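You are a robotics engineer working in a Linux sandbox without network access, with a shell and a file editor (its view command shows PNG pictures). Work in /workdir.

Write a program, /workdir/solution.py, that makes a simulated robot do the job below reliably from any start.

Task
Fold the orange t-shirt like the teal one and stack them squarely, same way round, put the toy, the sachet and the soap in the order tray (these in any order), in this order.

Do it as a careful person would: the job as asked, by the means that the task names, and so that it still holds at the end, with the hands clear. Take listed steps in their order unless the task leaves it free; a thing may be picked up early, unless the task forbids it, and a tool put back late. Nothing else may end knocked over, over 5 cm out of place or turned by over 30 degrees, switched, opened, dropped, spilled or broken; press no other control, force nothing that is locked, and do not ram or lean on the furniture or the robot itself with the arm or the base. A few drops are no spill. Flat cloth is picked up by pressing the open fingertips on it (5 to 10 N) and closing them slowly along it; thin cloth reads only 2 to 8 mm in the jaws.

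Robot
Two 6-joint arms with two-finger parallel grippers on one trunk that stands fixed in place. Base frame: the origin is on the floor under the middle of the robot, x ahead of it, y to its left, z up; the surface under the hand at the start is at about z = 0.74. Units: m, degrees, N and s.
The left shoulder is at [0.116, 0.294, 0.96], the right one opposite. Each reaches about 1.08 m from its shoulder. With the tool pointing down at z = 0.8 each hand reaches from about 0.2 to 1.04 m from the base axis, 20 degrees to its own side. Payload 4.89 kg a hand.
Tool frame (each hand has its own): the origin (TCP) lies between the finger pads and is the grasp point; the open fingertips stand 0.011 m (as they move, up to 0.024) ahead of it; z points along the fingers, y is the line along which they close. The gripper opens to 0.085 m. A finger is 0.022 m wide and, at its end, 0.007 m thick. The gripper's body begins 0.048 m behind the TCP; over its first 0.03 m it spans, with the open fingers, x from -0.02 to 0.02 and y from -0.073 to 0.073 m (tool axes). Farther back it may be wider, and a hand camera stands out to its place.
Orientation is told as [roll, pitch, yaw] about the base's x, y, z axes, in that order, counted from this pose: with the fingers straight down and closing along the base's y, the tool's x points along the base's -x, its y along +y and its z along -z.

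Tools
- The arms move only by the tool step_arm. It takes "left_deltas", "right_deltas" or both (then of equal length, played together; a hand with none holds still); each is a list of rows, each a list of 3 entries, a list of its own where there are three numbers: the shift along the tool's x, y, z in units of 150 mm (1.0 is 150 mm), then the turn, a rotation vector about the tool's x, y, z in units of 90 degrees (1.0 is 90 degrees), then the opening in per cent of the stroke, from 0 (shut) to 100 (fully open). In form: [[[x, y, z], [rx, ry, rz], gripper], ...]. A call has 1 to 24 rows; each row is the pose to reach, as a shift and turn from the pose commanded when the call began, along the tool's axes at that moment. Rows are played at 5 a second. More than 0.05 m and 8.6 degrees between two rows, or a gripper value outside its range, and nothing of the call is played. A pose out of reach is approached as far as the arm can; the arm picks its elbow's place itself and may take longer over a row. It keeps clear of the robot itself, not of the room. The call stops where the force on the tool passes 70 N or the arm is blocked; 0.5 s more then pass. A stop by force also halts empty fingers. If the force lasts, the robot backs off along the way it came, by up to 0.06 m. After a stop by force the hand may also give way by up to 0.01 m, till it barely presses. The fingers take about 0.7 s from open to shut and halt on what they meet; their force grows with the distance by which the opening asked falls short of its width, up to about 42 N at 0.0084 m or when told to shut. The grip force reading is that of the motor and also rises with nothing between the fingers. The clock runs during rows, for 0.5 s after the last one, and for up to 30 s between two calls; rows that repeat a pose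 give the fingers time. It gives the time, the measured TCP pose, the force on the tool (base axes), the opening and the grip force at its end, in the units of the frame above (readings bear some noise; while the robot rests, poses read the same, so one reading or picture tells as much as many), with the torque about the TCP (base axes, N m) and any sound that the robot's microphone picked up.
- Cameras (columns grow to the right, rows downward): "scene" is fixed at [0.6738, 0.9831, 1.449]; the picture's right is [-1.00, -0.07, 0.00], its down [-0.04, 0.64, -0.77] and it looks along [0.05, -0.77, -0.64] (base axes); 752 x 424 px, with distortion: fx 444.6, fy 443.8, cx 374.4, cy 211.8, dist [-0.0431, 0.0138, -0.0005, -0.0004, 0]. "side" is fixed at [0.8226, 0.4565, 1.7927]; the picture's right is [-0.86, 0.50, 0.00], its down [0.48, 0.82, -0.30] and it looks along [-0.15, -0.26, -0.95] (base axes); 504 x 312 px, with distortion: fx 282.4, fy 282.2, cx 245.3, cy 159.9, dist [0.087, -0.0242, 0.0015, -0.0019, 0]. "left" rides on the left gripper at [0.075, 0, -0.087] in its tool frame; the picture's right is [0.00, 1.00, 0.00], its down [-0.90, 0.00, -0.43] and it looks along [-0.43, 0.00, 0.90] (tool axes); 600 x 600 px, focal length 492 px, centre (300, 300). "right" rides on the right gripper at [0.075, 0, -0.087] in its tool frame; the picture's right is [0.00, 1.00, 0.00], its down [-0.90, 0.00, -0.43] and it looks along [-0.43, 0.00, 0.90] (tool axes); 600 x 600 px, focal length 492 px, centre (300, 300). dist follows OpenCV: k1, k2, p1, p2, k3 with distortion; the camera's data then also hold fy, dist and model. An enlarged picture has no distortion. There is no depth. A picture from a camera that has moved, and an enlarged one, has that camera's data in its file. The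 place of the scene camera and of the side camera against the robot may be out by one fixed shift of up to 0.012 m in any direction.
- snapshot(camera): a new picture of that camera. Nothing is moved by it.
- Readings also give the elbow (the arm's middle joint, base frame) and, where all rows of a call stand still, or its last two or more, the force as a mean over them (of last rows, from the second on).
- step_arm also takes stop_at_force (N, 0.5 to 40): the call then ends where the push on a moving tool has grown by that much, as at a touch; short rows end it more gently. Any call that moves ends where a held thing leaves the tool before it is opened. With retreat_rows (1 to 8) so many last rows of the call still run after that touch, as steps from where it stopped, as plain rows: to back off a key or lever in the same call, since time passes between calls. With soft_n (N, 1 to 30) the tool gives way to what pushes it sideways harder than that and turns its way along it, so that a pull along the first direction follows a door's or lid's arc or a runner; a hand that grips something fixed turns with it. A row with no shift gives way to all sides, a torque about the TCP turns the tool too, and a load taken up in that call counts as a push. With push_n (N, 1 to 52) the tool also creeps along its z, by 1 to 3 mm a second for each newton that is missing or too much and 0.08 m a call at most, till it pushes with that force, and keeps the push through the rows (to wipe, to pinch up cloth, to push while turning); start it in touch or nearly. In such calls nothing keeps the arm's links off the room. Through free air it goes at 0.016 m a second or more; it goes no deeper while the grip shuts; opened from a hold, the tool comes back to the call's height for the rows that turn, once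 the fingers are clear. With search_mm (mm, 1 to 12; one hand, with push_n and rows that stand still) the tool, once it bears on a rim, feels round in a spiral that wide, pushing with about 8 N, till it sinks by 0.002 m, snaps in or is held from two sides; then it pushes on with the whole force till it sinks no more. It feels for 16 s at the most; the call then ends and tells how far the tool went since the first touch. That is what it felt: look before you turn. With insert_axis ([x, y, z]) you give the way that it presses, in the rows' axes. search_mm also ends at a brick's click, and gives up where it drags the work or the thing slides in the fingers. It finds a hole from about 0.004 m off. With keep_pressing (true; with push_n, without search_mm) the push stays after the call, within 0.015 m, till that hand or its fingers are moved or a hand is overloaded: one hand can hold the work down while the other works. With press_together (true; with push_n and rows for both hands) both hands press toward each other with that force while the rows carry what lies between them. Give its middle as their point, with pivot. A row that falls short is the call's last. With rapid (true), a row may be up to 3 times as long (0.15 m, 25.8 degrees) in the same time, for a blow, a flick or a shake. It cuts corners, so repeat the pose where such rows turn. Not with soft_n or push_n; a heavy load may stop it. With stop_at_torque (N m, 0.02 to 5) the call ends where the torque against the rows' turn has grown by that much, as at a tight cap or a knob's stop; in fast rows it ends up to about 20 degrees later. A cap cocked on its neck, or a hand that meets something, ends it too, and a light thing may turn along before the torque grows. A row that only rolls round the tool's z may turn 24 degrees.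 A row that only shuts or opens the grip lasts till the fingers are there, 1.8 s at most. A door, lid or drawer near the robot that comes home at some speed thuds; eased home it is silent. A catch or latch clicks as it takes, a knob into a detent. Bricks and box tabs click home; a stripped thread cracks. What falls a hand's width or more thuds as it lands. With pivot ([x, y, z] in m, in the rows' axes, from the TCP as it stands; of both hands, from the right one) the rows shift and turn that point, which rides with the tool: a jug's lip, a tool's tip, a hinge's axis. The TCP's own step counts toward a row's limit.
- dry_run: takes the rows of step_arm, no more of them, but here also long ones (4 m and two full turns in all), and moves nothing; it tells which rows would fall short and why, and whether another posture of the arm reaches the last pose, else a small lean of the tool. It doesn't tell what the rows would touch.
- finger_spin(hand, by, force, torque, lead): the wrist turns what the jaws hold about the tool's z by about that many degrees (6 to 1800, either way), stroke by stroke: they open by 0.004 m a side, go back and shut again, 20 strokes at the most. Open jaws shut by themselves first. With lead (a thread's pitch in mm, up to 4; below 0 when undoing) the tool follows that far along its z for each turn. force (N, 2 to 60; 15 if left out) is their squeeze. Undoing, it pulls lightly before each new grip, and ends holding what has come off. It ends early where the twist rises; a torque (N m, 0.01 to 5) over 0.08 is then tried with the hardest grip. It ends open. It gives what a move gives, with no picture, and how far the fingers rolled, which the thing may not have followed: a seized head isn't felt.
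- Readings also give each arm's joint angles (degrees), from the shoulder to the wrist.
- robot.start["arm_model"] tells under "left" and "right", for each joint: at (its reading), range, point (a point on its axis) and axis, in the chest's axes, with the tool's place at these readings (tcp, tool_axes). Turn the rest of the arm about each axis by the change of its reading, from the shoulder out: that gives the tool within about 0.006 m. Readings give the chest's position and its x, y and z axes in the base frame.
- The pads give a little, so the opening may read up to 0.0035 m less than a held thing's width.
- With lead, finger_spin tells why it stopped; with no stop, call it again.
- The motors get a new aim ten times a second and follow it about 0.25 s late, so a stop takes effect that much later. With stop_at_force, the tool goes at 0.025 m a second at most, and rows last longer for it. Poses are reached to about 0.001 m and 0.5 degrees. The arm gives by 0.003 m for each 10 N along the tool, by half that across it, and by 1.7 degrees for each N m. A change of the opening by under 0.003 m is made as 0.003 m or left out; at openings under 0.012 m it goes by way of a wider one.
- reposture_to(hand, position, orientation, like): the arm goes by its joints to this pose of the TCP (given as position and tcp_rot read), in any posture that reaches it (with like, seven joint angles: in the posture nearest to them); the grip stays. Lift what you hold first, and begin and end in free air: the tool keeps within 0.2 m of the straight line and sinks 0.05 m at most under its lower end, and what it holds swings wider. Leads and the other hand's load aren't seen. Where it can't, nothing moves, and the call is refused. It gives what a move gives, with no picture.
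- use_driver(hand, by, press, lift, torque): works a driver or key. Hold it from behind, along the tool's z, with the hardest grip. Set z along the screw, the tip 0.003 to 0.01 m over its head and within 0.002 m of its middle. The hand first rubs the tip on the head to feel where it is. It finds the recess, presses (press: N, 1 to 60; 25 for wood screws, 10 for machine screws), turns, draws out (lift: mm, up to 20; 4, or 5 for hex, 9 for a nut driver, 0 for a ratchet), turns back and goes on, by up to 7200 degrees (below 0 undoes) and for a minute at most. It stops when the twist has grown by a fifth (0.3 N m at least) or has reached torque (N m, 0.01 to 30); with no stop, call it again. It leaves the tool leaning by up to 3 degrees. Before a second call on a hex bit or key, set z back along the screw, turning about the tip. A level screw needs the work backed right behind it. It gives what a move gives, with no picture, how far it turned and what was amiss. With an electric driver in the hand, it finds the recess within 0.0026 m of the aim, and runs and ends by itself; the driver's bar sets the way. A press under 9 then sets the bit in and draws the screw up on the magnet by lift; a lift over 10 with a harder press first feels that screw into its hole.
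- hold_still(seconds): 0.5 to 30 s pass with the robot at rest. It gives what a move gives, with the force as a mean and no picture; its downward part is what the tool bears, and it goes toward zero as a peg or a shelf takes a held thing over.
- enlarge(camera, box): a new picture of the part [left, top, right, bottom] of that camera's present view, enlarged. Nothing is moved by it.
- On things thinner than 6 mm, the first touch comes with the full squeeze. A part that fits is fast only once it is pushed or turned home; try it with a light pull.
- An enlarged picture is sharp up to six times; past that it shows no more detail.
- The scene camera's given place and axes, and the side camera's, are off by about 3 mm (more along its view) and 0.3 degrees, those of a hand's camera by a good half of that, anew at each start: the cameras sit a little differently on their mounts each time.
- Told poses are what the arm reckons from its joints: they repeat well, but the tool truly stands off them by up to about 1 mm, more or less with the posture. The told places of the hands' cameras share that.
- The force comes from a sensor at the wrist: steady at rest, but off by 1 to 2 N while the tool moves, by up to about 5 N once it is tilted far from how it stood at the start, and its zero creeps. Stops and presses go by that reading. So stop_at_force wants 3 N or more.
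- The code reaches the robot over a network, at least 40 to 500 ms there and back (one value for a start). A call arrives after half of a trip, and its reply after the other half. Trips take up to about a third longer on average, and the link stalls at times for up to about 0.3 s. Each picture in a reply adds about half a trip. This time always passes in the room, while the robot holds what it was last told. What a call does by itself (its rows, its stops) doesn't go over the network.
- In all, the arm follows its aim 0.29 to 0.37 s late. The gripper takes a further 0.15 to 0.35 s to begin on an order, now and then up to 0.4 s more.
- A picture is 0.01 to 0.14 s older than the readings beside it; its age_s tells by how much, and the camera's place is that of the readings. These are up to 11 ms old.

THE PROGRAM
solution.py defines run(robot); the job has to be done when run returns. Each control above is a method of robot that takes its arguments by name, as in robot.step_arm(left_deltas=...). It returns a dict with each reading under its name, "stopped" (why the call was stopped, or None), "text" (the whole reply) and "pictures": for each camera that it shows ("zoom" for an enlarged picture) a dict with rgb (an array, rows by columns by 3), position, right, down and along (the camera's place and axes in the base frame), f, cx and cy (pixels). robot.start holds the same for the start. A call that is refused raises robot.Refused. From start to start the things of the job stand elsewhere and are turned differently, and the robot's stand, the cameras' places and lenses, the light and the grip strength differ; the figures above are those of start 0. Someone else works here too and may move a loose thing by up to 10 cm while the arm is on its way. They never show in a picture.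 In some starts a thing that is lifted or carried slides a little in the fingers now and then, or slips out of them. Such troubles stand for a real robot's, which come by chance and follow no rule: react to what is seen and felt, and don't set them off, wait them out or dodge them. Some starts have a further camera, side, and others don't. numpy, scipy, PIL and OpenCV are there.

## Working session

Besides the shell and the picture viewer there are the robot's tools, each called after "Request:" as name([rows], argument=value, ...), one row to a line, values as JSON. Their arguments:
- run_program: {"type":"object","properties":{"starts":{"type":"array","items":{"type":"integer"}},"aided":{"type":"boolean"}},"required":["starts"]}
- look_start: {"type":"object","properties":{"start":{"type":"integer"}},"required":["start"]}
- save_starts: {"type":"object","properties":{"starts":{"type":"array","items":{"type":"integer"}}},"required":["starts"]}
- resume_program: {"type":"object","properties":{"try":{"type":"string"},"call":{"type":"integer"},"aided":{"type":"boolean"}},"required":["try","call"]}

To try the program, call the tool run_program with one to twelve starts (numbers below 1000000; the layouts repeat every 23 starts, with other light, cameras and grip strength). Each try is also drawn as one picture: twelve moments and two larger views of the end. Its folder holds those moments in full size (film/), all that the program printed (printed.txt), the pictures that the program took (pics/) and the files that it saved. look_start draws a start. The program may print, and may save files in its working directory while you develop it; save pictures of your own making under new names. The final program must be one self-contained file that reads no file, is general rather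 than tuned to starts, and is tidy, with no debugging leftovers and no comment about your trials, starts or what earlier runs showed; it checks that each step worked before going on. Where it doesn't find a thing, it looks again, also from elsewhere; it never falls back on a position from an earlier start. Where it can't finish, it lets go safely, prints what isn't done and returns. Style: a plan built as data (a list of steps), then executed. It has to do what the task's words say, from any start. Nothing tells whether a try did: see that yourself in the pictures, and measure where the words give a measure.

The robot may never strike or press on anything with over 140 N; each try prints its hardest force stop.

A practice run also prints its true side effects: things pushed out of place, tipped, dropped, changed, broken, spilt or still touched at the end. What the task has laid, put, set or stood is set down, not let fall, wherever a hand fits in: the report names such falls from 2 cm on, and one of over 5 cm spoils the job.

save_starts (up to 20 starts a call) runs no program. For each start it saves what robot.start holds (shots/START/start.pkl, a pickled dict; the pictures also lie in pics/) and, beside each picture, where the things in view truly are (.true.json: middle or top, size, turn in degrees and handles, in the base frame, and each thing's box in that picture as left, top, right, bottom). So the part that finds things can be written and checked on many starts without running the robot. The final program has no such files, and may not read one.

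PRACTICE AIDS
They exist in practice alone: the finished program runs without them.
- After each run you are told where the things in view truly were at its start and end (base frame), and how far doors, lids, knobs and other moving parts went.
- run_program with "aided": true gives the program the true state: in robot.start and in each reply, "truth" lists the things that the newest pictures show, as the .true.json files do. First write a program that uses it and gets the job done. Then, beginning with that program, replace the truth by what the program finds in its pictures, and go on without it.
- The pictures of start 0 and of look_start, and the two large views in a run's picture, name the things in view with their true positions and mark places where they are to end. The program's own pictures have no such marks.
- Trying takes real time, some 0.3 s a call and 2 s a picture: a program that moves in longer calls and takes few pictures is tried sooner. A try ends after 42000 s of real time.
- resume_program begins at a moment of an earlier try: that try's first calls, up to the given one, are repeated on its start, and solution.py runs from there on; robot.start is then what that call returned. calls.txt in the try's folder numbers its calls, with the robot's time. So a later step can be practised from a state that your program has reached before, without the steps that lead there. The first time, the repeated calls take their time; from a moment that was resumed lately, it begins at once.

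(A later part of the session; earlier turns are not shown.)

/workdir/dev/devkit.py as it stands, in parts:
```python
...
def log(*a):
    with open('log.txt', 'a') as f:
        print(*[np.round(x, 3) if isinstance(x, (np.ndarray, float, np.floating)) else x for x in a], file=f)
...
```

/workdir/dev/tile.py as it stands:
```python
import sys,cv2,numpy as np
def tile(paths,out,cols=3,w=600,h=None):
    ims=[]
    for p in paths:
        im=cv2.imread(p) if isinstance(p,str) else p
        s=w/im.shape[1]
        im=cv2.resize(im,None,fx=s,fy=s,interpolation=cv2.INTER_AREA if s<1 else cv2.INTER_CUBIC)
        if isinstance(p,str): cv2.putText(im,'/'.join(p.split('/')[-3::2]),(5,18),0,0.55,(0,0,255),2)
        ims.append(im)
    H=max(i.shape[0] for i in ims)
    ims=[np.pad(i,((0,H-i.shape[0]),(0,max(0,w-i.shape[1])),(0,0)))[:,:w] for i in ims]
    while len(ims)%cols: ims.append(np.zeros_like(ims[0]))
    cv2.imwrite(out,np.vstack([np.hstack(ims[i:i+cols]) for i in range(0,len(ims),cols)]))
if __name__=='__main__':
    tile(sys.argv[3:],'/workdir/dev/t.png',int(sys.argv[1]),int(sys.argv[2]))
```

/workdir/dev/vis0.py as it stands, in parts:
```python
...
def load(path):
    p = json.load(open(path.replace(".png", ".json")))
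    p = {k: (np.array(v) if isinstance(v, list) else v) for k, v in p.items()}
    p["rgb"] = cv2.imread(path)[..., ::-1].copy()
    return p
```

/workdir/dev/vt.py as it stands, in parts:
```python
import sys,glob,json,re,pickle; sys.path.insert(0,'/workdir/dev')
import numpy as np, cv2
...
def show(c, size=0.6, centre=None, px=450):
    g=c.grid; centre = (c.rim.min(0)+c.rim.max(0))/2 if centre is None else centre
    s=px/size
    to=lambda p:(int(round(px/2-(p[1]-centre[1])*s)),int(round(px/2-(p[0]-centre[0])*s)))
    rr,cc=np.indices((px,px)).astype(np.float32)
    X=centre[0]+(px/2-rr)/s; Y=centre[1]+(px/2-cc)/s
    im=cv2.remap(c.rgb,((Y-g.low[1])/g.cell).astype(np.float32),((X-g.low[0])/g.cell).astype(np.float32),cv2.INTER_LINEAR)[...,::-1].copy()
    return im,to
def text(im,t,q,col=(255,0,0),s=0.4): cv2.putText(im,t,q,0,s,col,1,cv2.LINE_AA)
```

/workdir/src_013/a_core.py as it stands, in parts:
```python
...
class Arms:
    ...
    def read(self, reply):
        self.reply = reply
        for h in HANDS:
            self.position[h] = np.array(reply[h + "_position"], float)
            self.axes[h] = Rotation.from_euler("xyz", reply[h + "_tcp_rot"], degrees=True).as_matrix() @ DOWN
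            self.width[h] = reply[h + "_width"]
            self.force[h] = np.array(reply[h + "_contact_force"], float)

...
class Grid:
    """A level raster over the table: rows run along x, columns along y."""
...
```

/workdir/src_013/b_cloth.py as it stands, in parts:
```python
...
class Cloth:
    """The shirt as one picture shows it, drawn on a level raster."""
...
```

Request:
run_program(starts=[23,24,25,26,27,28,29,30,31,32,33,34], aided=true)

```text
start 23: the program ran to its end; ended at 796 s after 317 calls; force stops 0; side effects: none; picture: runs/013_start23/film.png
truly, at the start (base frame, m): orange t-shirt middle [0.605, 0.025, 0.765], its own corners (two of the hem, then the upper outer ends) [[0.521, 0.04, 0.742], [0.597, -0.007, 0.754], [0.602, 0.127, 0.741], [0.576, -0.044, 0.741]], the middle of its top edge [0.686, 0.099, 0.743], 19% lying open; toy middle [0.784, 0.342, 0.753], turned 2.0 degrees; order tray top [0.928, 0.478, 0.744], turned -66.0 degrees; sachet middle [0.765, 0.548, 0.749], turned 30.0 degrees; soap middle [0.777, 0.44, 0.751], turned -22.0 degrees; folded teal t-shirt middle [0.56, 0.447, 0.771], turned -87.0 degrees; folded grey t-shirt middle [0.565, 0.454, 0.75], turned -90.0 degrees
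truly, at the end (base frame, m): orange t-shirt middle [0.688, -0.166, 0.744], its own corners (two of the hem, then the upper outer ends) [[0.644, 0.106, 0.742], [0.838, 0.013, 0.752], [0.889, -0.346, 0.743], [0.397, -0.196, 0.744]], the middle of its top edge [0.623, -0.371, 0.742], 91% lying open; toy middle [0.916, 0.435, 0.757], turned 23.0 degrees; order tray top [0.926, 0.48, 0.744], turned -67.0 degrees; sachet middle [0.88, 0.5, 0.753], turned 24.0 degrees; soap middle [0.96, 0.495, 0.755], turned 23.0 degrees; folded teal t-shirt middle [0.56, 0.447, 0.771], turned -87.0 degrees; folded grey t-shirt middle [0.565, 0.454, 0.75], turned -90.0 degrees
lay the orange shirt on its front and fold its far side in: the shirt slipped out of a hand
not done: lay the orange shirt on its front and fold its far side in; fold its near side in; fold it in half; stack it on the teal shirt

start 24: the program ran to its end; ended at 313 s after 156 calls; force stops 0; side effects: none; picture: runs/013_start24/film.png
truly, at the start (base frame, m): orange t-shirt middle [0.77, -0.067, 0.765], its own corners (two of the hem, then the upper outer ends) [[0.684, -0.07, 0.742], [0.769, -0.1, 0.754], [0.744, 0.032, 0.741], [0.757, -0.14, 0.741]], the middle of its top edge [0.833, 0.023, 0.743], 19% lying open; toy middle [0.916, 0.184, 0.753], turned 28.0 degrees; order tray top [1.086, 0.224, 0.744], turned -107.0 degrees; sachet middle [0.966, 0.386, 0.749], turned -8.0 degrees; soap middle [0.921, 0.301, 0.751], turned 6.0 degrees; folded teal t-shirt middle [0.719, 0.271, 0.771], turned -87.0 degrees; folded grey t-shirt middle [0.724, 0.278, 0.75], turned -90.0 degrees; green shorts middle [0.819, 0.67, 0.774], its own corners (two of the hem, then the upper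 outer ends) [[0.771, 0.681, 0.741], [0.777, 0.562, 0.741], [0.886, 0.55, 0.744], [0.911, 0.699, 0.743]], the middle of its top edge [0.84, 0.594, 0.741], 18% lying open
truly, at the end (base frame, m): orange t-shirt middle [0.695, 0.274, 0.796], its own corners (two of the hem, then the upper outer ends) [[0.822, 0.364, 0.788], [0.764, 0.19, 0.785], [0.74, 0.276, 0.795], [0.739, 0.219, 0.81]], the middle of its top edge [0.816, 0.299, 0.786], 27% lying open; toy middle [1.048, 0.199, 0.757], turned -19.0 degrees; order tray top [1.086, 0.227, 0.744], turned -108.0 degrees; sachet middle [1.064, 0.273, 0.753], turned -17.0 degrees; soap middle [1.115, 0.217, 0.755], turned -18.0 degrees; folded teal t-shirt middle [0.719, 0.271, 0.771], turned -87.0 degrees; folded grey t-shirt middle [0.724, 0.278, 0.75], turned -90.0 degrees
all done

start 25: the program ran to its end; ended at 736 s after 308 calls; force stops 0; side effects: none; picture: runs/013_start25/film.png
truly, at the start (base frame, m): orange t-shirt middle [0.468, -0.082, 0.765], its own corners (two of the hem, then the upper outer ends) [[0.386, -0.056, 0.742], [0.456, -0.113, 0.754], [0.478, 0.02, 0.741], [0.43, -0.147, 0.741]], the middle of its top edge [0.558, -0.02, 0.743], 19% lying open; toy middle [0.589, 0.243, 0.753], turned 0.0 degrees; order tray top [0.755, 0.271, 0.744], turned -114.0 degrees; sachet middle [0.585, 0.435, 0.749], turned 36.0 degrees; soap middle [0.588, 0.339, 0.751], turned 7.0 degrees; folded teal t-shirt middle [0.38, 0.31, 0.771], turned -90.0 degrees; folded grey t-shirt middle [0.386, 0.316, 0.75], turned -93.0 degrees; green shorts middle [0.469, 0.72, 0.774], its own corners (two of the hem, then the upper outer ends) [[0.421, 0.731, 0.741], [0.427, 0.612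, 0.741], [0.536, 0.6, 0.744], [0.561, 0.749, 0.743]], the middle of its top edge [0.49, 0.644, 0.741], 18% lying open
truly, at the end (base frame, m): orange t-shirt middle [0.709, -0.115, 0.747], its own corners (two of the hem, then the upper outer ends) [[0.575, -0.292, 0.742], [0.781, -0.365, 0.744], [0.686, -0.004, 0.753], [0.494, -0.017, 0.751]], the middle of its top edge [0.744, 0.079, 0.742], 66% lying open; toy middle [0.712, 0.244, 0.757], turned -24.0 degrees; order tray top [0.755, 0.271, 0.744], turned -114.0 degrees; sachet middle [0.738, 0.316, 0.753], turned -24.0 degrees; soap middle [0.785, 0.255, 0.755], turned -24.0 degrees; folded teal t-shirt middle [0.38, 0.31, 0.771], turned -90.0 degrees; folded grey t-shirt middle [0.386, 0.316, 0.75], turned -93.0 degrees; order tray middle [0.755, 0.271, 0.757], turned -114.0 degrees
not done: lay the orange shirt on its front and fold its far side in; fold its near side in; fold it in half; stack it on the teal shirt

start 26: the program ran to its end; ended at 688 s after 313 calls; force stops 0; side effects: none; picture: runs/013_start26/film.png
truly, at the start (base frame, m): orange t-shirt middle [0.808, -0.077, 0.765], its own corners (two of the hem, then the upper outer ends) [[0.724, -0.09, 0.742], [0.811, -0.109, 0.754], [0.771, 0.019, 0.741], [0.804, -0.151, 0.741]], the middle of its top edge [0.86, 0.02, 0.743], 19% lying open; toy middle [0.907, 0.207, 0.753], turned -1.0 degrees; order tray top [1.079, 0.301, 0.744], turned -84.0 degrees; sachet middle [0.867, 0.378, 0.749], turned -4.0 degrees; soap middle [0.864, 0.286, 0.751], turned 5.0 degrees; folded teal t-shirt middle [0.662, 0.285, 0.771], turned -88.0 degrees; folded grey t-shirt middle [0.667, 0.291, 0.75], turned -90.0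 degrees; green shorts middle [0.769, 0.67, 0.774], its own corners (two of the hem, then the upper outer ends) [[0.721, 0.681, 0.741], [0.727, 0.562, 0.741], [0.836, 0.55, 0.744], [0.861, 0.699, 0.743]], the middle of its top edge [0.79, 0.594, 0.741], 18% lying open
truly, at the end (base frame, m): orange t-shirt middle [0.808, -0.17, 0.747], its own corners (two of the hem, then the upper outer ends) [[0.609, 0.038, 0.746], [0.541, -0.227, 0.749], [0.768, -0.286, 0.751], [0.977, 0.032, 0.741]], the middle of its top edge [0.962, -0.258, 0.741], 72% lying open; toy middle [1.055, 0.257, 0.757], turned 5.0 degrees; order tray top [1.078, 0.301, 0.744], turned -84.0 degrees; sachet middle [1.039, 0.332, 0.753], turned 6.0 degrees; soap middle [1.108, 0.302, 0.755], turned 6.0 degrees; folded teal t-shirt middle [0.662, 0.285, 0.771], turned -88.0 degrees; folded grey t-shirt middle [0.667, 0.291, 0.75], turned -90.0 degrees
not done: lay the orange shirt on its front and fold its far side in; fold its near side in; fold it in half; stack it on the teal shirt

start 27: the program ran to its end; ended at 730 s after 299 calls; force stops 0; side effects: none; picture: runs/013_start27/film.png
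truly, at the start (base frame, m): orange t-shirt middle [0.64, -0.134, 0.765], its own corners (two of the hem, then the upper outer ends) [[0.556, -0.118, 0.742], [0.632, -0.166, 0.754], [0.637, -0.032, 0.741], [0.611, -0.203, 0.741]], the middle of its top edge [0.722, -0.061, 0.743], 19% lying open; toy middle [0.722, 0.21, 0.753], turned 26.0 degrees; order tray top [0.89, 0.237, 0.744], turned -107.0 degrees; sachet middle [0.751, 0.405, 0.749], turned 23.0 degrees; soap middle [0.749, 0.301, 0.751], turned 0.0 degrees; folded teal t-shirt middle [0.526, 0.256, 0.771], turned -85.0 degrees; folded grey t-shirt middle [0.531, 0.263, 0.75], turned -88.0 degrees; green shorts middle [0.619, 0.67, 0.774], its own corners (two of the hem, then the upper outer ends) [[0.571, 0.681, 0.741], [0.577, 0.562, 0.741], [0.686, 0.55, 0.744], [0.711, 0.699, 0.743]], the middle of its top edge [0.64, 0.594, 0.741], 18% lying open
truly, at the end (base frame, m): orange t-shirt middle [0.68, -0.132, 0.747], its own corners (two of the hem, then the upper outer ends) [[0.684, -0.231, 0.742], [0.773, -0.396, 0.763], [0.65, -0.05, 0.769], [0.449, -0.013, 0.741]], the middle of its top edge [0.716, 0.078, 0.742], 64% lying open; toy middle [0.851, 0.206, 0.757], turned -17.0 degrees; order tray top [0.89, 0.237, 0.744], turned -107.0 degrees; sachet middle [0.865, 0.281, 0.753], turned -17.0 degrees; soap middle [0.921, 0.225, 0.755], turned -17.0 degrees; folded teal t-shirt middle [0.526, 0.256, 0.771], turned -85.0 degrees; folded grey t-shirt middle [0.531, 0.263, 0.75], turned -88.0 degrees
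lay the orange shirt on its front and fold its far side in: the hands were stopped (the arm fell short)
lay the orange shirt on its front and fold its far side in: the fingers did not catch the cloth
not done: lay the orange shirt on its front and fold its far side in; fold its near side in; fold it in half; stack it on the teal shirt

start 28: the program ran to its end; ended at 695 s after 283 calls; force stops 0; side effects: none; picture: runs/013_start28/film.png
truly, at the start (base frame, m): orange t-shirt middle [0.556, -0.116, 0.765], its own corners (two of the hem, then the upper outer ends) [[0.476, -0.086, 0.742], [0.542, -0.146, 0.754], [0.572, -0.016, 0.741], [0.515, -0.179, 0.741]], the middle of its top edge [0.65, -0.059, 0.743], 19% lying open; toy middle [0.607, 0.177, 0.753], turned -7.0 degrees; order tray top [0.786, 0.297, 0.744], turned -116.0 degrees; sachet middle [0.633, 0.379, 0.749], turned -4.0 degrees; soap middle [0.627, 0.299, 0.751], turned 2.0 degrees; green shorts middle [0.519, 0.67, 0.774], its own corners (two of the hem, then the upper outer ends) [[0.471, 0.681, 0.741], [0.477, 0.562, 0.741], [0.586, 0.55, 0.744], [0.611, 0.699, 0.743]], the middle of its top edge [0.54, 0.594, 0.741], 18% lying open; folded teal t-shirt middle [0.436, 0.333, 0.771], turned -85.0 degrees; folded grey t-shirt middle [0.442, 0.339, 0.75], turned -87.0 degrees
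truly, at the end (base frame, m): orange t-shirt middle [0.428, 0.328, 0.796], its own corners (two of the hem, then the upper outer ends) [[0.522, 0.423, 0.788], [0.502, 0.264, 0.789], [0.486, 0.352, 0.786], [0.465, 0.334, 0.795]], the middle of its top edge [0.546, 0.344, 0.783], 27% lying open; toy middle [0.742, 0.273, 0.757], turned -26.0 degrees; order tray top [0.786, 0.297, 0.744], turned -116.0 degrees; sachet middle [0.77, 0.344, 0.753], turned -26.0 degrees; soap middle [0.815, 0.28, 0.755], turned -27.0 degrees; folded teal t-shirt middle [0.436, 0.333, 0.771], turned -85.0 degrees; folded grey t-shirt middle [0.441, 0.339, 0.75], turned -87.0 degrees; order tray middle [0.786, 0.297, 0.757], turned -116.0 degrees
all done

start 29: the program ran to its end; ended at 667 s after 311 calls; force stops 0; side effects: none; picture: runs/013_start29/film.png
truly, at the start (base frame, m): orange t-shirt middle [0.739, 0.023, 0.765], its own corners (two of the hem, then the upper outer ends) [[0.661, -0.013, 0.742], [0.751, -0.008, 0.754], [0.678, 0.105, 0.741], [0.755, -0.05, 0.741]], the middle of its top edge [0.763, 0.13, 0.743], 19% lying open; toy middle [0.839, 0.334, 0.753], turned 9.0 degrees; order tray top [0.994, 0.351, 0.744], turned -72.0 degrees; sachet middle [0.867, 0.554, 0.749], turned -9.0 degrees; soap middle [0.844, 0.436, 0.751], turned 4.0 degrees; folded teal t-shirt middle [0.631, 0.452, 0.771], turned -95.0 degrees; folded grey t-shirt middle [0.637, 0.458, 0.75], turned -97.0 degrees
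truly, at the end (base frame, m): orange t-shirt middle [0.7, -0.171, 0.745], its own corners (two of the hem, then the upper outer ends) [[0.892, -0.019, 0.755], [0.896, -0.343, 0.759], [0.539, -0.362, 0.744], [0.569, 0.003, 0.753]], the middle of its top edge [0.481, -0.156, 0.742], 83% lying open; toy middle [0.977, 0.298, 0.757], turned 18.0 degrees; order tray top [0.994, 0.349, 0.744], turned -72.0 degrees; sachet middle [0.95, 0.371, 0.753], turned 18.0 degrees; soap middle [1.028, 0.356, 0.755], turned 18.0 degrees; folded teal t-shirt middle [0.631, 0.452, 0.771], turned -95.0 degrees; folded grey t-shirt middle [0.637, 0.458, 0.75], turned -97.0 degrees
not done: lay the orange shirt on its front and fold its far side in; fold its near side in; fold it in half; stack it on the teal shirt

start 30: the program ran to its end; ended at 528 s after 216 calls; force stops 1, the hardest at 88 N; side effects: none; picture: runs/013_start30/film.png
truly, at the start (base frame, m): orange t-shirt middle [0.576, -0.153, 0.765], its own corners (two of the hem, then the upper outer ends) [[0.492, -0.169, 0.742], [0.581, -0.185, 0.754], [0.537, -0.059, 0.741], [0.574, -0.227, 0.741]], the middle of its top edge [0.626, -0.055, 0.743], 19% lying open; toy middle [0.721, 0.229, 0.753], turned -8.0 degrees; order tray top [0.866, 0.219, 0.744], turned -79.0 degrees; sachet middle [0.742, 0.382, 0.749], turned 3.0 degrees; soap middle [0.714, 0.3, 0.751], turned 2.0 degrees; folded teal t-shirt middle [0.536, 0.317, 0.771], turned -86.0 degrees; folded grey t-shirt middle [0.541, 0.324, 0.75], turned -88.0 degrees; green shorts middle [0.619, 0.67, 0.774], its own corners (two of the hem, then the upper outer ends) [[0.571, 0.681, 0.741], [0.577, 0.562, 0.741], [0.686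, 0.55, 0.744], [0.711, 0.699, 0.743]], the middle of its top edge [0.64, 0.594, 0.741], 18% lying open
truly, at the end (base frame, m): orange t-shirt middle [0.524, 0.318, 0.794], its own corners (two of the hem, then the upper outer ends) [[0.619, 0.425, 0.782], [0.627, 0.242, 0.786], [0.594, 0.325, 0.787], [0.561, 0.26, 0.802]], the middle of its top edge [0.648, 0.336, 0.783], 30% lying open; toy middle [0.846, 0.173, 0.757], turned 11.0 degrees; order tray top [0.866, 0.22, 0.744], turned -79.0 degrees; sachet middle [0.825, 0.247, 0.753], turned 11.0 degrees; soap middle [0.9, 0.224, 0.755], turned 11.0 degrees; folded teal t-shirt middle [0.536, 0.317, 0.771], turned -86.0 degrees; folded grey t-shirt middle [0.541, 0.324, 0.75], turned -88.0 degrees
fold it in half: the hands were stopped (stopped in row 2 (right hand): the force on the tool passed its limit at 88 N (the readings are from after the stop); the commanded pose is now the measured one)
all done

start 31: the program ran to its end; ended at 735 s after 329 calls; force stops 0; side effects: none; picture: runs/013_start31/film.png
truly, at the start (base frame, m): orange t-shirt middle [0.643, -0.033, 0.765], its own corners (two of the hem, then the upper outer ends) [[0.557, -0.035, 0.742], [0.641, -0.066, 0.754], [0.62, 0.066, 0.741], [0.628, -0.107, 0.741]], the middle of its top edge [0.708, 0.054, 0.743], 19% lying open; toy middle [0.752, 0.283, 0.753], turned 23.0 degrees; order tray top [0.907, 0.387, 0.744], turned -79.0 degrees; sachet middle [0.726, 0.463, 0.749], turned 3.0 degrees; soap middle [0.737, 0.387, 0.751], turned -8.0 degrees; folded teal t-shirt middle [0.544, 0.359, 0.771], turned -89.0 degrees; folded grey t-shirt middle [0.55, 0.365, 0.75], turned -92.0 degrees; green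 shorts middle [0.619, 0.77, 0.774], its own corners (two of the hem, then the upper outer ends) [[0.571, 0.781, 0.741], [0.577, 0.662, 0.741], [0.686, 0.65, 0.744], [0.711, 0.799, 0.743]], the middle of its top edge [0.64, 0.694, 0.741], 18% lying open
truly, at the end (base frame, m): orange t-shirt middle [0.747, -0.14, 0.751], its own corners (two of the hem, then the upper outer ends) [[0.812, -0.32, 0.749], [0.753, -0.292, 0.744], [0.53, -0.107, 0.741], [0.684, -0.004, 0.748]], the middle of its top edge [0.749, 0.066, 0.742], 47% lying open; toy middle [0.887, 0.339, 0.757], turned 12.0 degrees; order tray top [0.907, 0.386, 0.744], turned -78.0 degrees; sachet middle [0.866, 0.413, 0.753], turned 11.0 degrees; soap middle [0.94, 0.39, 0.755], turned 11.0 degrees; folded teal t-shirt middle [0.544, 0.359, 0.771], turned -89.0 degrees; folded grey t-shirt middle [0.55, 0.365, 0.75], turned -92.0 degrees
put the toy in the tray: the toy did not come up
not done: lay the orange shirt on its front and fold its far side in; fold its near side in; fold it in half; stack it on the teal shirt

start 32: the program ran to its end; ended at 273 s after 134 calls; force stops 1, the hardest at 102 N; side effects: none; picture: runs/013_start32/film.png
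truly, at the start (base frame, m): orange t-shirt middle [0.707, -0.064, 0.765], its own corners (two of the hem, then the upper outer ends) [[0.621, -0.066, 0.742], [0.705, -0.097, 0.754], [0.683, 0.036, 0.741], [0.692, -0.137, 0.741]], the middle of its top edge [0.772, 0.025, 0.743], 19% lying open; toy middle [0.78, 0.206, 0.753], turned -17.0 degrees; order tray top [0.954, 0.251, 0.744], turned -54.0 degrees; sachet middle [0.786, 0.376, 0.749], turned 3.0 degrees; soap middle [0.77, 0.304, 0.751], turned -5.0 degrees; folded teal t-shirt middle [0.582, 0.292, 0.771], turned -91.0 degrees; folded grey t-shirt middle [0.588, 0.298, 0.75], turned -94.0 degrees
truly, at the end (base frame, m): orange t-shirt middle [0.565, 0.292, 0.794], its own corners (two of the hem, then the upper outer ends) [[0.688, 0.373, 0.783], [0.675, 0.212, 0.796], [0.599, 0.333, 0.8], [0.6, 0.227, 0.796]], the middle of its top edge [0.688, 0.288, 0.785], 28% lying open; toy middle [0.898, 0.249, 0.757], turned -53.0 degrees; order tray top [0.952, 0.25, 0.744], turned -53.0 degrees; sachet middle [0.958, 0.298, 0.753], turned -53.0 degrees; soap middle [0.969, 0.22, 0.755], turned -54.0 degrees; folded teal t-shirt middle [0.582, 0.292, 0.771], turned -91.0 degrees; folded grey t-shirt middle [0.588, 0.298, 0.75], turned -94.0 degrees
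fold it in half: the hands were stopped (stopped in row 2 (right hand): the force on the tool passed its limit at 102 N (the readings are from after the stop); the commanded pose is now the measured one)
all done

start 33: the program ran to its end; ended at 258 s after 124 calls; force stops 0; side effects: none; picture: runs/013_start33/film.png
truly, at the start (base frame, m): orange t-shirt middle [0.738, -0.023, 0.765], its own corners (two of the hem, then the upper outer ends) [[0.654, -0.003, 0.742], [0.728, -0.054, 0.754], [0.74, 0.079, 0.741], [0.706, -0.09, 0.741]], the middle of its top edge [0.823, 0.047, 0.743], 19% lying open; toy middle [0.827, 0.261, 0.753], turned 3.0 degrees; order tray top [0.985, 0.29, 0.744], turned -86.0 degrees; sachet middle [0.822, 0.413, 0.749], turned 29.0 degrees; soap middle [0.841, 0.322, 0.751], turned 0.0 degrees; folded teal t-shirt middle [0.628, 0.289, 0.771], turned -91.0 degrees; folded grey t-shirt middle [0.633, 0.295, 0.75], turned -94.0 degrees; green shorts middle [0.719, 0.72, 0.774], its own corners (two of the hem, then the upper outer ends) [[0.671, 0.731, 0.741], [0.677, 0.612, 0.741], [0.786, 0.6, 0.744], [0.811, 0.749, 0.743]], the middle of its top edge [0.74, 0.644, 0.741], 18% lying open
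truly, at the end (base frame, m): orange t-shirt middle [0.611, 0.294, 0.795], its own corners (two of the hem, then the upper outer ends) [[0.726, 0.403, 0.764], [0.702, 0.218, 0.796], [0.645, 0.31, 0.792], [0.645, 0.239, 0.802]], the middle of its top edge [0.735, 0.3, 0.783], 29% lying open; toy middle [0.961, 0.247, 0.757], turned 4.0 degrees; order tray top [0.985, 0.29, 0.744], turned -86.0 degrees; sachet middle [0.948, 0.322, 0.753], turned 4.0 degrees; soap middle [1.019, 0.29, 0.755], turned 4.0 degrees; folded teal t-shirt middle [0.627, 0.289, 0.771], turned -91.0 degrees; folded grey t-shirt middle [0.633, 0.295, 0.75], turned -94.0 degrees
all done

start 34: the program ran to its end; ended at 781 s after 323 calls; force stops 0; side effects: none; picture: runs/013_start34/film.png
truly, at the start (base frame, m): orange t-shirt middle [0.671, 0.003, 0.765], its own corners (two of the hem, then the upper outer ends) [[0.589, 0.029, 0.742], [0.659, -0.028, 0.754], [0.681, 0.105, 0.741], [0.633, -0.062, 0.741]], the middle of its top edge [0.761, 0.065, 0.743], 19% lying open; toy middle [0.77, 0.266, 0.753], turned 9.0 degrees; order tray top [0.929, 0.287, 0.744], turned -75.0 degrees; sachet middle [0.814, 0.442, 0.749], turned -3.0 degrees; soap middle [0.77, 0.352, 0.751], turned -3.0 degrees; folded teal t-shirt middle [0.58, 0.357, 0.771], turned -87.0 degrees; folded grey t-shirt middle [0.585, 0.364, 0.75], turned -90.0 degrees
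truly, at the end (base frame, m): orange t-shirt middle [0.718, -0.158, 0.746], its own corners (two of the hem, then the upper outer ends) [[0.435, -0.192, 0.754], [0.542, 0.059, 0.75], [0.925, 0.039, 0.743], [0.688, -0.326, 0.747]], the middle of its top edge [0.922, -0.25, 0.742], 83% lying open; toy middle [0.914, 0.233, 0.757], turned 15.0 degrees; order tray top [0.929, 0.283, 0.744], turned -75.0 degrees; sachet middle [0.884, 0.304, 0.753], turned 15.0 degrees; soap middle [0.963, 0.287, 0.755], turned 16.0 degrees; folded teal t-shirt middle [0.58, 0.357, 0.771], turned -87.0 degrees; folded grey t-shirt middle [0.585, 0.364, 0.75], turned -90.0 degrees
not done: lay the orange shirt on its front and fold its far side in; fold its near side in; fold it in half; stack it on the teal shirt
```

```bash
cd /workdir; for s in 23 24 25 26 27 28 29 30 31 32 33 34; do echo "== $s $(head -1 runs/013_start$s/log.txt)"; grep -E "^(HOLD|READY|TROUBLE|CHECK|SQUARE|STACKED)" runs/013_start$s/log.txt | awk '/^HOLD/{printf "%s ", substr($2,1,2); next} /^READY/{printf "R "; next} {printf "%s ", $1}'; echo; done
```

```text
== 23 VARIANT 30.0 0.012
co sh dr R dr R sh dr R fl dr R sh dr R dr R co sh fl sh dr R sh dr R sh TROUBLE co 
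== 24 VARIANT 12.0 0.03
co dr R dr R dr R SQUARE SQUARE STACKED 
== 25 VARIANT 18.0 0.02
co sh dr R co co dr R co sh co sh sh fl sh co co co co dr R sh dr R 
== 26 VARIANT 24.0 0.012
co dr R dr R sh dr R co sh fl co co co co co co sh dr R dr R sh dr R sh 
== 27 VARIANT 30.0 0.03
co dr R co sh fl sh co co sh fl sh co co fl co TROUBLE co dr R sh TROUBLE co dr R 
== 28 VARIANT 12.0 0.02
co sh dr R co dr R dr R sh dr R sh dr R dr R sh co dr R SQUARE SQUARE STACKED 
== 29 VARIANT 18.0 0.012
co dr R dr R dr R dr R co fl fl sh fl co dr R co dr R sh dr R sh co co co 
== 30 VARIANT 24.0 0.03
co dr R sh dr R dr R dr R sh dr R SQUARE TROUBLE SQUARE SQUARE SQUARE STACKED 
== 31 VARIANT 30.0 0.02
co sh dr R co co co co co sh fl co co co co co sh dr R dr R dr R dr R TROUBLE 
== 32 VARIANT 12.0 0.012
co dr R SQUARE TROUBLE SQUARE SQUARE SQUARE STACKED 
== 33 VARIANT 18.0 0.03
co dr R SQUARE SQUARE STACKED 
== 34 VARIANT 24.0 0.02
co sh co dr R sh dr R sh dr R sh dr R sh dr R sh dr R dr R sh dr R sh dr R sh 
```

```bash
cd /workdir; for s in 23 24 25 26 27 28 29 30 31 32 33 34; do echo "== $s $(head -1 runs/013_start$s/log.txt)"; grep -E "^(READY)" runs/013_start$s/log.txt | head -7 | sed 's/READY //; s/  */ /g'; done
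```

```text
== 23 VARIANT 30.0 0.012
stray 0.003 collar [ 0.446 -0.027 0.473 -0.119] cuff [ 0.366 -0.348] hem [ 0.083 -0.226] moved [0.024 0.006] turn -0.0
stray 0.005 collar [ 0.449 -0.023 0.445 -0.134] cuff [ 0.331 -0.352] hem [ 0.108 -0.281] moved [ 0.028 -0.013] turn -3.701
stray 0.005 collar [ 0.457 -0.031 0.484 -0.128] cuff [ 0.383 -0.351] hem [ 0.069 -0.197] moved [0.005 0.01 ] turn 0.063
stray 0.003 collar [ 0.459 -0.033 0.477 -0.128] cuff [ 0.353 -0.353] hem [ 0.085 -0.253] moved [ 0.014 -0.005] turn -2.376
stray 0.008 collar [ 0.451 -0.036 0.474 -0.135] cuff [ 0.383 -0.364] hem [ 0.042 -0.244] moved [ 0.02 -0.012] turn -2.056
stray 0.002 collar [ 0.457 -0.13 0.423 -0.214] cuff [ 0.346 -0.351] hem [-0.023 -0.065] moved [0.021 0. ] turn -1.073
stray 0.008 collar [ 0.453 -0.035 0.456 -0.147] cuff [ 0.339 -0.362] hem [ 0.098 -0.275] moved [ 0.023 -0.009] turn -2.67
== 24 VARIANT 12.0 0.03
stray 0.009 collar [ 0.444 -0.018 0.468 -0.129] cuff [ 0.359 -0.352] hem [ 0.014 -0.266] moved [0.018 0.003] turn -1.168
stray 0.005 collar [ 0.467 -0.024 0.466 -0.137] cuff [ 0.352 -0.356] hem [ 0.046 -0.287] moved [ 0.002 -0.005] turn -2.798
stray 0.001 collar [ 0.449 -0.036 0.456 -0.147] cuff [ 0.329 -0.362] hem [ 0.031 -0.276] moved [ 0.022 -0. ] turn -1.255
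== 25 VARIANT 18.0 0.02
stray 0.004 collar [ 0.445 -0.048 0.462 -0.148] cuff [ 0.332 -0.365] hem [ 0.014 -0.193] moved [0.02 0. ] turn 0.0
stray 0.013 collar [ 0.4 -0.138 0.397 -0.235] cuff [ 0.348 -0.29 ] hem [ 0.025 -0.226] moved [ 0.045 -0.002] turn -1.779
stray 0.009 collar [ 0.409 -0.004 0.437 -0.117] cuff [ 0.321 -0.341] hem [ 0.057 -0.208] moved [ 0.043 -0.031] turn 2.239
stray 0.006 collar [ 0.441 -0.05 0.446 -0.156] cuff [ 0.313 -0.359] hem [ 0.064 -0.294] moved [ 0.012 -0.001] turn -1.646
== 26 VARIANT 24.0 0.012
stray 0.004 collar [ 0.447 -0.01 0.464 -0.115] cuff [ 0.358 -0.343] hem [ 0.053 -0.252] moved [ 0.035 -0.008] turn -3.407
stray 0.004 collar [ 0.445 -0.031 0.439 -0.139] cuff [ 0.308 -0.354] hem [ 0.062 -0.231] moved [ 0.016 -0.008] turn -2.998
stray 0.004 collar [ 0.45 -0.045 0.47 -0.146] cuff [ 0.372 -0.367] hem [ 0.07 -0.179] moved [ 0.02 -0.004] turn 1.119
stray 0.004 collar [ 0.441 -0.007 0.476 -0.116] cuff [ 0.394 -0.347] hem [ 0.026 -0.281] moved [ 0.023 -0.018] turn -3.684
stray 0.011 collar [ 0.433 -0.019 0.439 -0.126] cuff [ 0.338 -0.356] hem [ 0.016 -0.234] moved [ 0.045 -0.005] turn -2.219
stray 0.005 collar [ 0.459 -0.047 0.474 -0.15 ] cuff [ 0.366 -0.366] hem [ 0.085 -0.251] moved [ 0.015 -0.014] turn -1.206
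== 27 VARIANT 30.0 0.03
stray 0.002 collar [ 0.465 -0.033 0.481 -0.13 ] cuff [ 0.366 -0.357] hem [ 0.064 -0.158] moved [ 0.013 -0.004] turn -1.766
stray 0.022 collar [ 0.434 -0.001 0.451 -0.108] cuff [ 0.349 -0.338] hem [ 0.057 -0.212] moved [ 0.046 -0.008] turn -0.608
stray 0.004 collar [ 0.464 -0.033 0.473 -0.143] cuff [ 0.359 -0.362] hem [ 0.085 -0.206] moved [ 0.023 -0.035] turn 0.95
== 28 VARIANT 12.0 0.02
stray 0.008 collar None cuff [ 0.304 -0.316] hem [ 0.031 -0.226] moved [-0. 0.004] turn -0.331
stray 0.005 collar [ 0.473 -0.033 0.468 -0.113] cuff [ 0.372 -0.365] hem [ 0.028 -0.291] moved [-0.005 0. ] turn -2.281
stray 0.003 collar [ 0.465 -0.035 0.472 -0.142] cuff [ 0.35 -0.363] hem [ 0.068 -0.254] moved [0.001 0.01 ] turn -0.924
stray 0.009 collar [ 0.413 -0.046 0.418 -0.149] cuff [ 0.282 -0.355] hem [ 0.009 -0.251] moved [-0.002 -0.004] turn -1.683
stray 0.009 collar [ 0.43 -0.038 0.448 -0.14 ] cuff [ 0.321 -0.354] hem [ 0.007 -0.24 ] moved [-0.001 0.015] turn 1.774
stray 0.008 collar [ 0.439 -0.041 0.42 -0.152] cuff [ 0.286 -0.365] hem [ 0.057 -0.298] moved [0.022 0.003] turn -2.141
stray 0.008 collar [ 0.458 -0.044 0.475 -0.151] cuff [ 0.368 -0.376] hem [ 0.021 -0.265] moved [ 0.016 -0.015] turn 5.655
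== 29 VARIANT 18.0 0.012
stray 0.003 collar [ 0.455 -0.018 0.451 -0.127] cuff [ 0.359 -0.355] hem [ 0.049 -0.28 ] moved [ 0.018 -0.009] turn -2.864
stray 0.003 collar [ 0.432 -0.045 0.443 -0.144] cuff [ 0.302 -0.353] hem [ 0.016 -0.25 ] moved [0.027 0.003] turn -1.021
stray 0.006 collar [ 0.456 -0.025 0.45 -0.137] cuff [ 0.342 -0.361] hem [ 0.031 -0.244] moved [ 0.015 -0.001] turn -1.875
stray 0.005 collar [ 0.411 -0.061 0.413 -0.164] cuff [ 0.252 -0.359] hem [ 0.062 -0.258] moved [ 0.034 -0.001] turn -1.325
stray 0.019 collar None cuff [ 0.426 -0.314] hem [ 0.063 -0.247] moved [ 0.026 -0.019] turn 3.689
stray 0.004 collar [ 0.461 -0.033 0.463 -0.14 ] cuff [ 0.359 -0.361] hem [ 0.021 -0.262] moved [ 0.02 -0.003] turn -2.319
stray 0.004 collar [ 0.414 -0.045 0.405 -0.143] cuff [ 0.283 -0.347] hem [ 0.029 -0.227] moved [0.019 0.014] turn 2.121
== 30 VARIANT 24.0 0.03
stray 0.004 collar [ 0.437 -0.049 0.446 -0.15 ] cuff [ 0.323 -0.367] hem [ 0.019 -0.127] moved [ 0.028 -0.003] turn -1.501
stray 0.007 collar [ 0.468 -0.039 0.493 -0.14 ] cuff [ 0.401 -0.367] hem [ 0.024 -0.312] moved [ 0.003 -0.012] turn -1.643
stray 0.003 collar [ 0.462 -0.027 0.46 -0.13 ] cuff [ 0.364 -0.362] hem [ 0.043 -0.196] moved [ 0.015 -0.002] turn -2.414
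stray 0.008 collar [ 0.458 -0.044 0.469 -0.149] cuff [ 0.347 -0.364] hem [ 0.038 -0.24 ] moved [ 0.005 -0.016] turn -3.539
stray 0.003 collar [ 0.46 -0.038 0.483 -0.135] cuff [ 0.382 -0.358] hem [ 0.043 -0.26 ] moved [0.007 0.001] turn -0.895
== 31 VARIANT 30.0 0.02
stray 0.004 collar [ 0.46 -0.046 0.481 -0.137] cuff [ 0.371 -0.365] hem [-0.013 -0.076] moved [0.01 0.009] turn 1.264
stray 0.008 collar [ 0.446 -0.005 0.476 -0.094] cuff [ 0.39 -0.324] hem [ 0.045 -0.265] moved [ 0.035 -0.021] turn -3.892
stray 0.011 collar [ 0.448 -0.02 0.451 -0.12 ] cuff [ 0.331 -0.339] hem [ 0.049 -0.207] moved [0.031 0.006] turn -1.156
stray 0.007 collar [ 0.438 -0.032 0.451 -0.141] cuff [ 0.325 -0.357] hem [ 0.049 -0.233] moved [ 0.035 -0.005] turn -3.627
stray 0.011 collar None cuff [ 0.251 -0.331] hem [ 0.245 -0.329] moved [-0.001 0.01 ] turn -0.321
== 32 VARIANT 12.0 0.012
stray 0.003 collar [ 0.465 -0.047 0.474 -0.148] cuff [ 0.349 -0.367] hem [-0.004 -0.263] moved [0. 0.007] turn -0.188
== 33 VARIANT 18.0 0.03
stray 0.002 collar [ 0.454 -0.033 0.465 -0.144] cuff [ 0.35 -0.363] hem [ 0.019 -0.262] moved [ 0.02 -0.001] turn -1.86
== 34 VARIANT 24.0 0.02
stray 0.012 collar [ 0.442 -0.049 0.457 -0.148] cuff [ 0.332 -0.368] hem [ 0.131 -0.247] moved [ 0.026 -0.041] turn 0.529
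stray 0.004 collar [ 0.425 -0.051 0.433 -0.151] cuff [ 0.317 -0.366] hem [ 0.039 -0.267] moved [ 0.025 -0.006] turn -1.832
stray 0.004 collar [ 0.45 -0.038 0.467 -0.138] cuff [ 0.356 -0.36 ] hem [ 0.06 -0.193] moved [0.019 0.007] turn -0.474
stray 0.005 collar [ 0.461 -0.045 0.477 -0.145] cuff [ 0.378 -0.369] hem [ 0.106 -0.235] moved [ 0.005 -0.015] turn -2.718
stray 0.005 collar [ 0.446 -0.043 0.473 -0.146] cuff [ 0.369 -0.366] hem [-0.009 -0.075] moved [0.009 0.003] turn -0.518
stray 0.005 collar [ 0.438 -0.041 0.457 -0.142] cuff [ 0.36 -0.362] hem [-0.008 -0.264] moved [ 0.025 -0.009] turn -3.892
stray 0.004 collar [ 0.461 -0.026 0.461 -0.128] cuff [ 0.36 -0.357] hem [ 0.11 -0.237] moved [0.013 0.004] turn -1.67
```

```bash
cd /workdir; cat dev/vt.py; cat > dev/rd.py <<'EOF'
# rd.py RUN TAG cols px n starts... : the top views that go with log lines of a tag (first n per start)
exec(open('/workdir/dev/vt.py').read())
run,tag=sys.argv[1:3]; cols,px=map(int,sys.argv[3:5]); sel=eval('slice('+sys.argv[5]+')'); ims=[]
G=Grid((0.1,-0.8),(1.3,0.8),0.001)
size=float(os.environ.get('SIZE',0.56))
for s in sys.argv[6:]:
    d=f'/workdir/runs/{run}_start{s}'; L=open(d+'/log.txt').read().split('\n')
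    cnt={'left':0,'right':0,'scene':0}; want=[]
    for l in L:
        m=re.match(r'\[\d+\] snapshot (\w+)',l)
        if m: cnt[m.group(1)]+=1
        if re.match(tag,l):
            cam='left' if l.startswith('STACKED') else 'right'
            want.append((cam,cnt[cam],0.795 if cam=='left' else 0.746,l.split()[0][:3]+(l.split()[1][:2] if l.startswith('HOLD') else '')))
    for cam,n,z,t in want[sel]:
        f=sorted(glob.glob(d+f'/pics/*_{cam}.png'))[n]
        c=Cloth(load(f),G,z); im,to=show(c,size,px=px); im=np.clip(im*(215/np.percentile(im[...,2],85)),0,255).astype(np.uint8)
        text(im,f'{s}:{f.split("/")[-1][:3]} {t}',(4,14),(0,0,255),0.5)
        for x in np.arange(0.2,1.3,0.1):
            for y in np.arange(-0.8,0.8,0.1): cv2.drawMarker(im,to((x,y)),(255,0,0),cv2.MARKER_CROSS,4,1)
        ims.append(im)
tile(ims,'/workdir/dev/t.png',cols,px)
EOF
sed -i 's/^import sys/import os,re,sys/' dev/vt.py; python3 dev/rd.py 013 READY 4 400 1 23 24 25 26 27 28 29 30 31 32 33 34
```

```text
import sys,glob,json,re,pickle; sys.path.insert(0,'/workdir/dev')
import numpy as np, cv2
from vis0 import load
from tile import tile
exec(''.join(open(f).read() for f in sorted(glob.glob('/workdir/src/[a-y]_*.py'))))
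def show(c, size=0.6, centre=None, px=450):
    g=c.grid; centre = (c.rim.min(0)+c.rim.max(0))/2 if centre is None else centre
    s=px/size
    to=lambda p:(int(round(px/2-(p[1]-centre[1])*s)),int(round(px/2-(p[0]-centre[0])*s)))
    rr,cc=np.indices((px,px)).astype(np.float32)
    X=centre[0]+(px/2-rr)/s; Y=centre[1]+(px/2-cc)/s
    im=cv2.remap(c.rgb,((Y-g.low[1])/g.cell).astype(np.float32),((X-g.low[0])/g.cell).astype(np.float32),cv2.INTER_LINEAR)[...,::-1].copy()
    return im,to
def text(im,t,q,col=(255,0,0),s=0.4): cv2.putText(im,t,q,0,s,col,1,cv2.LINE_AA)
```

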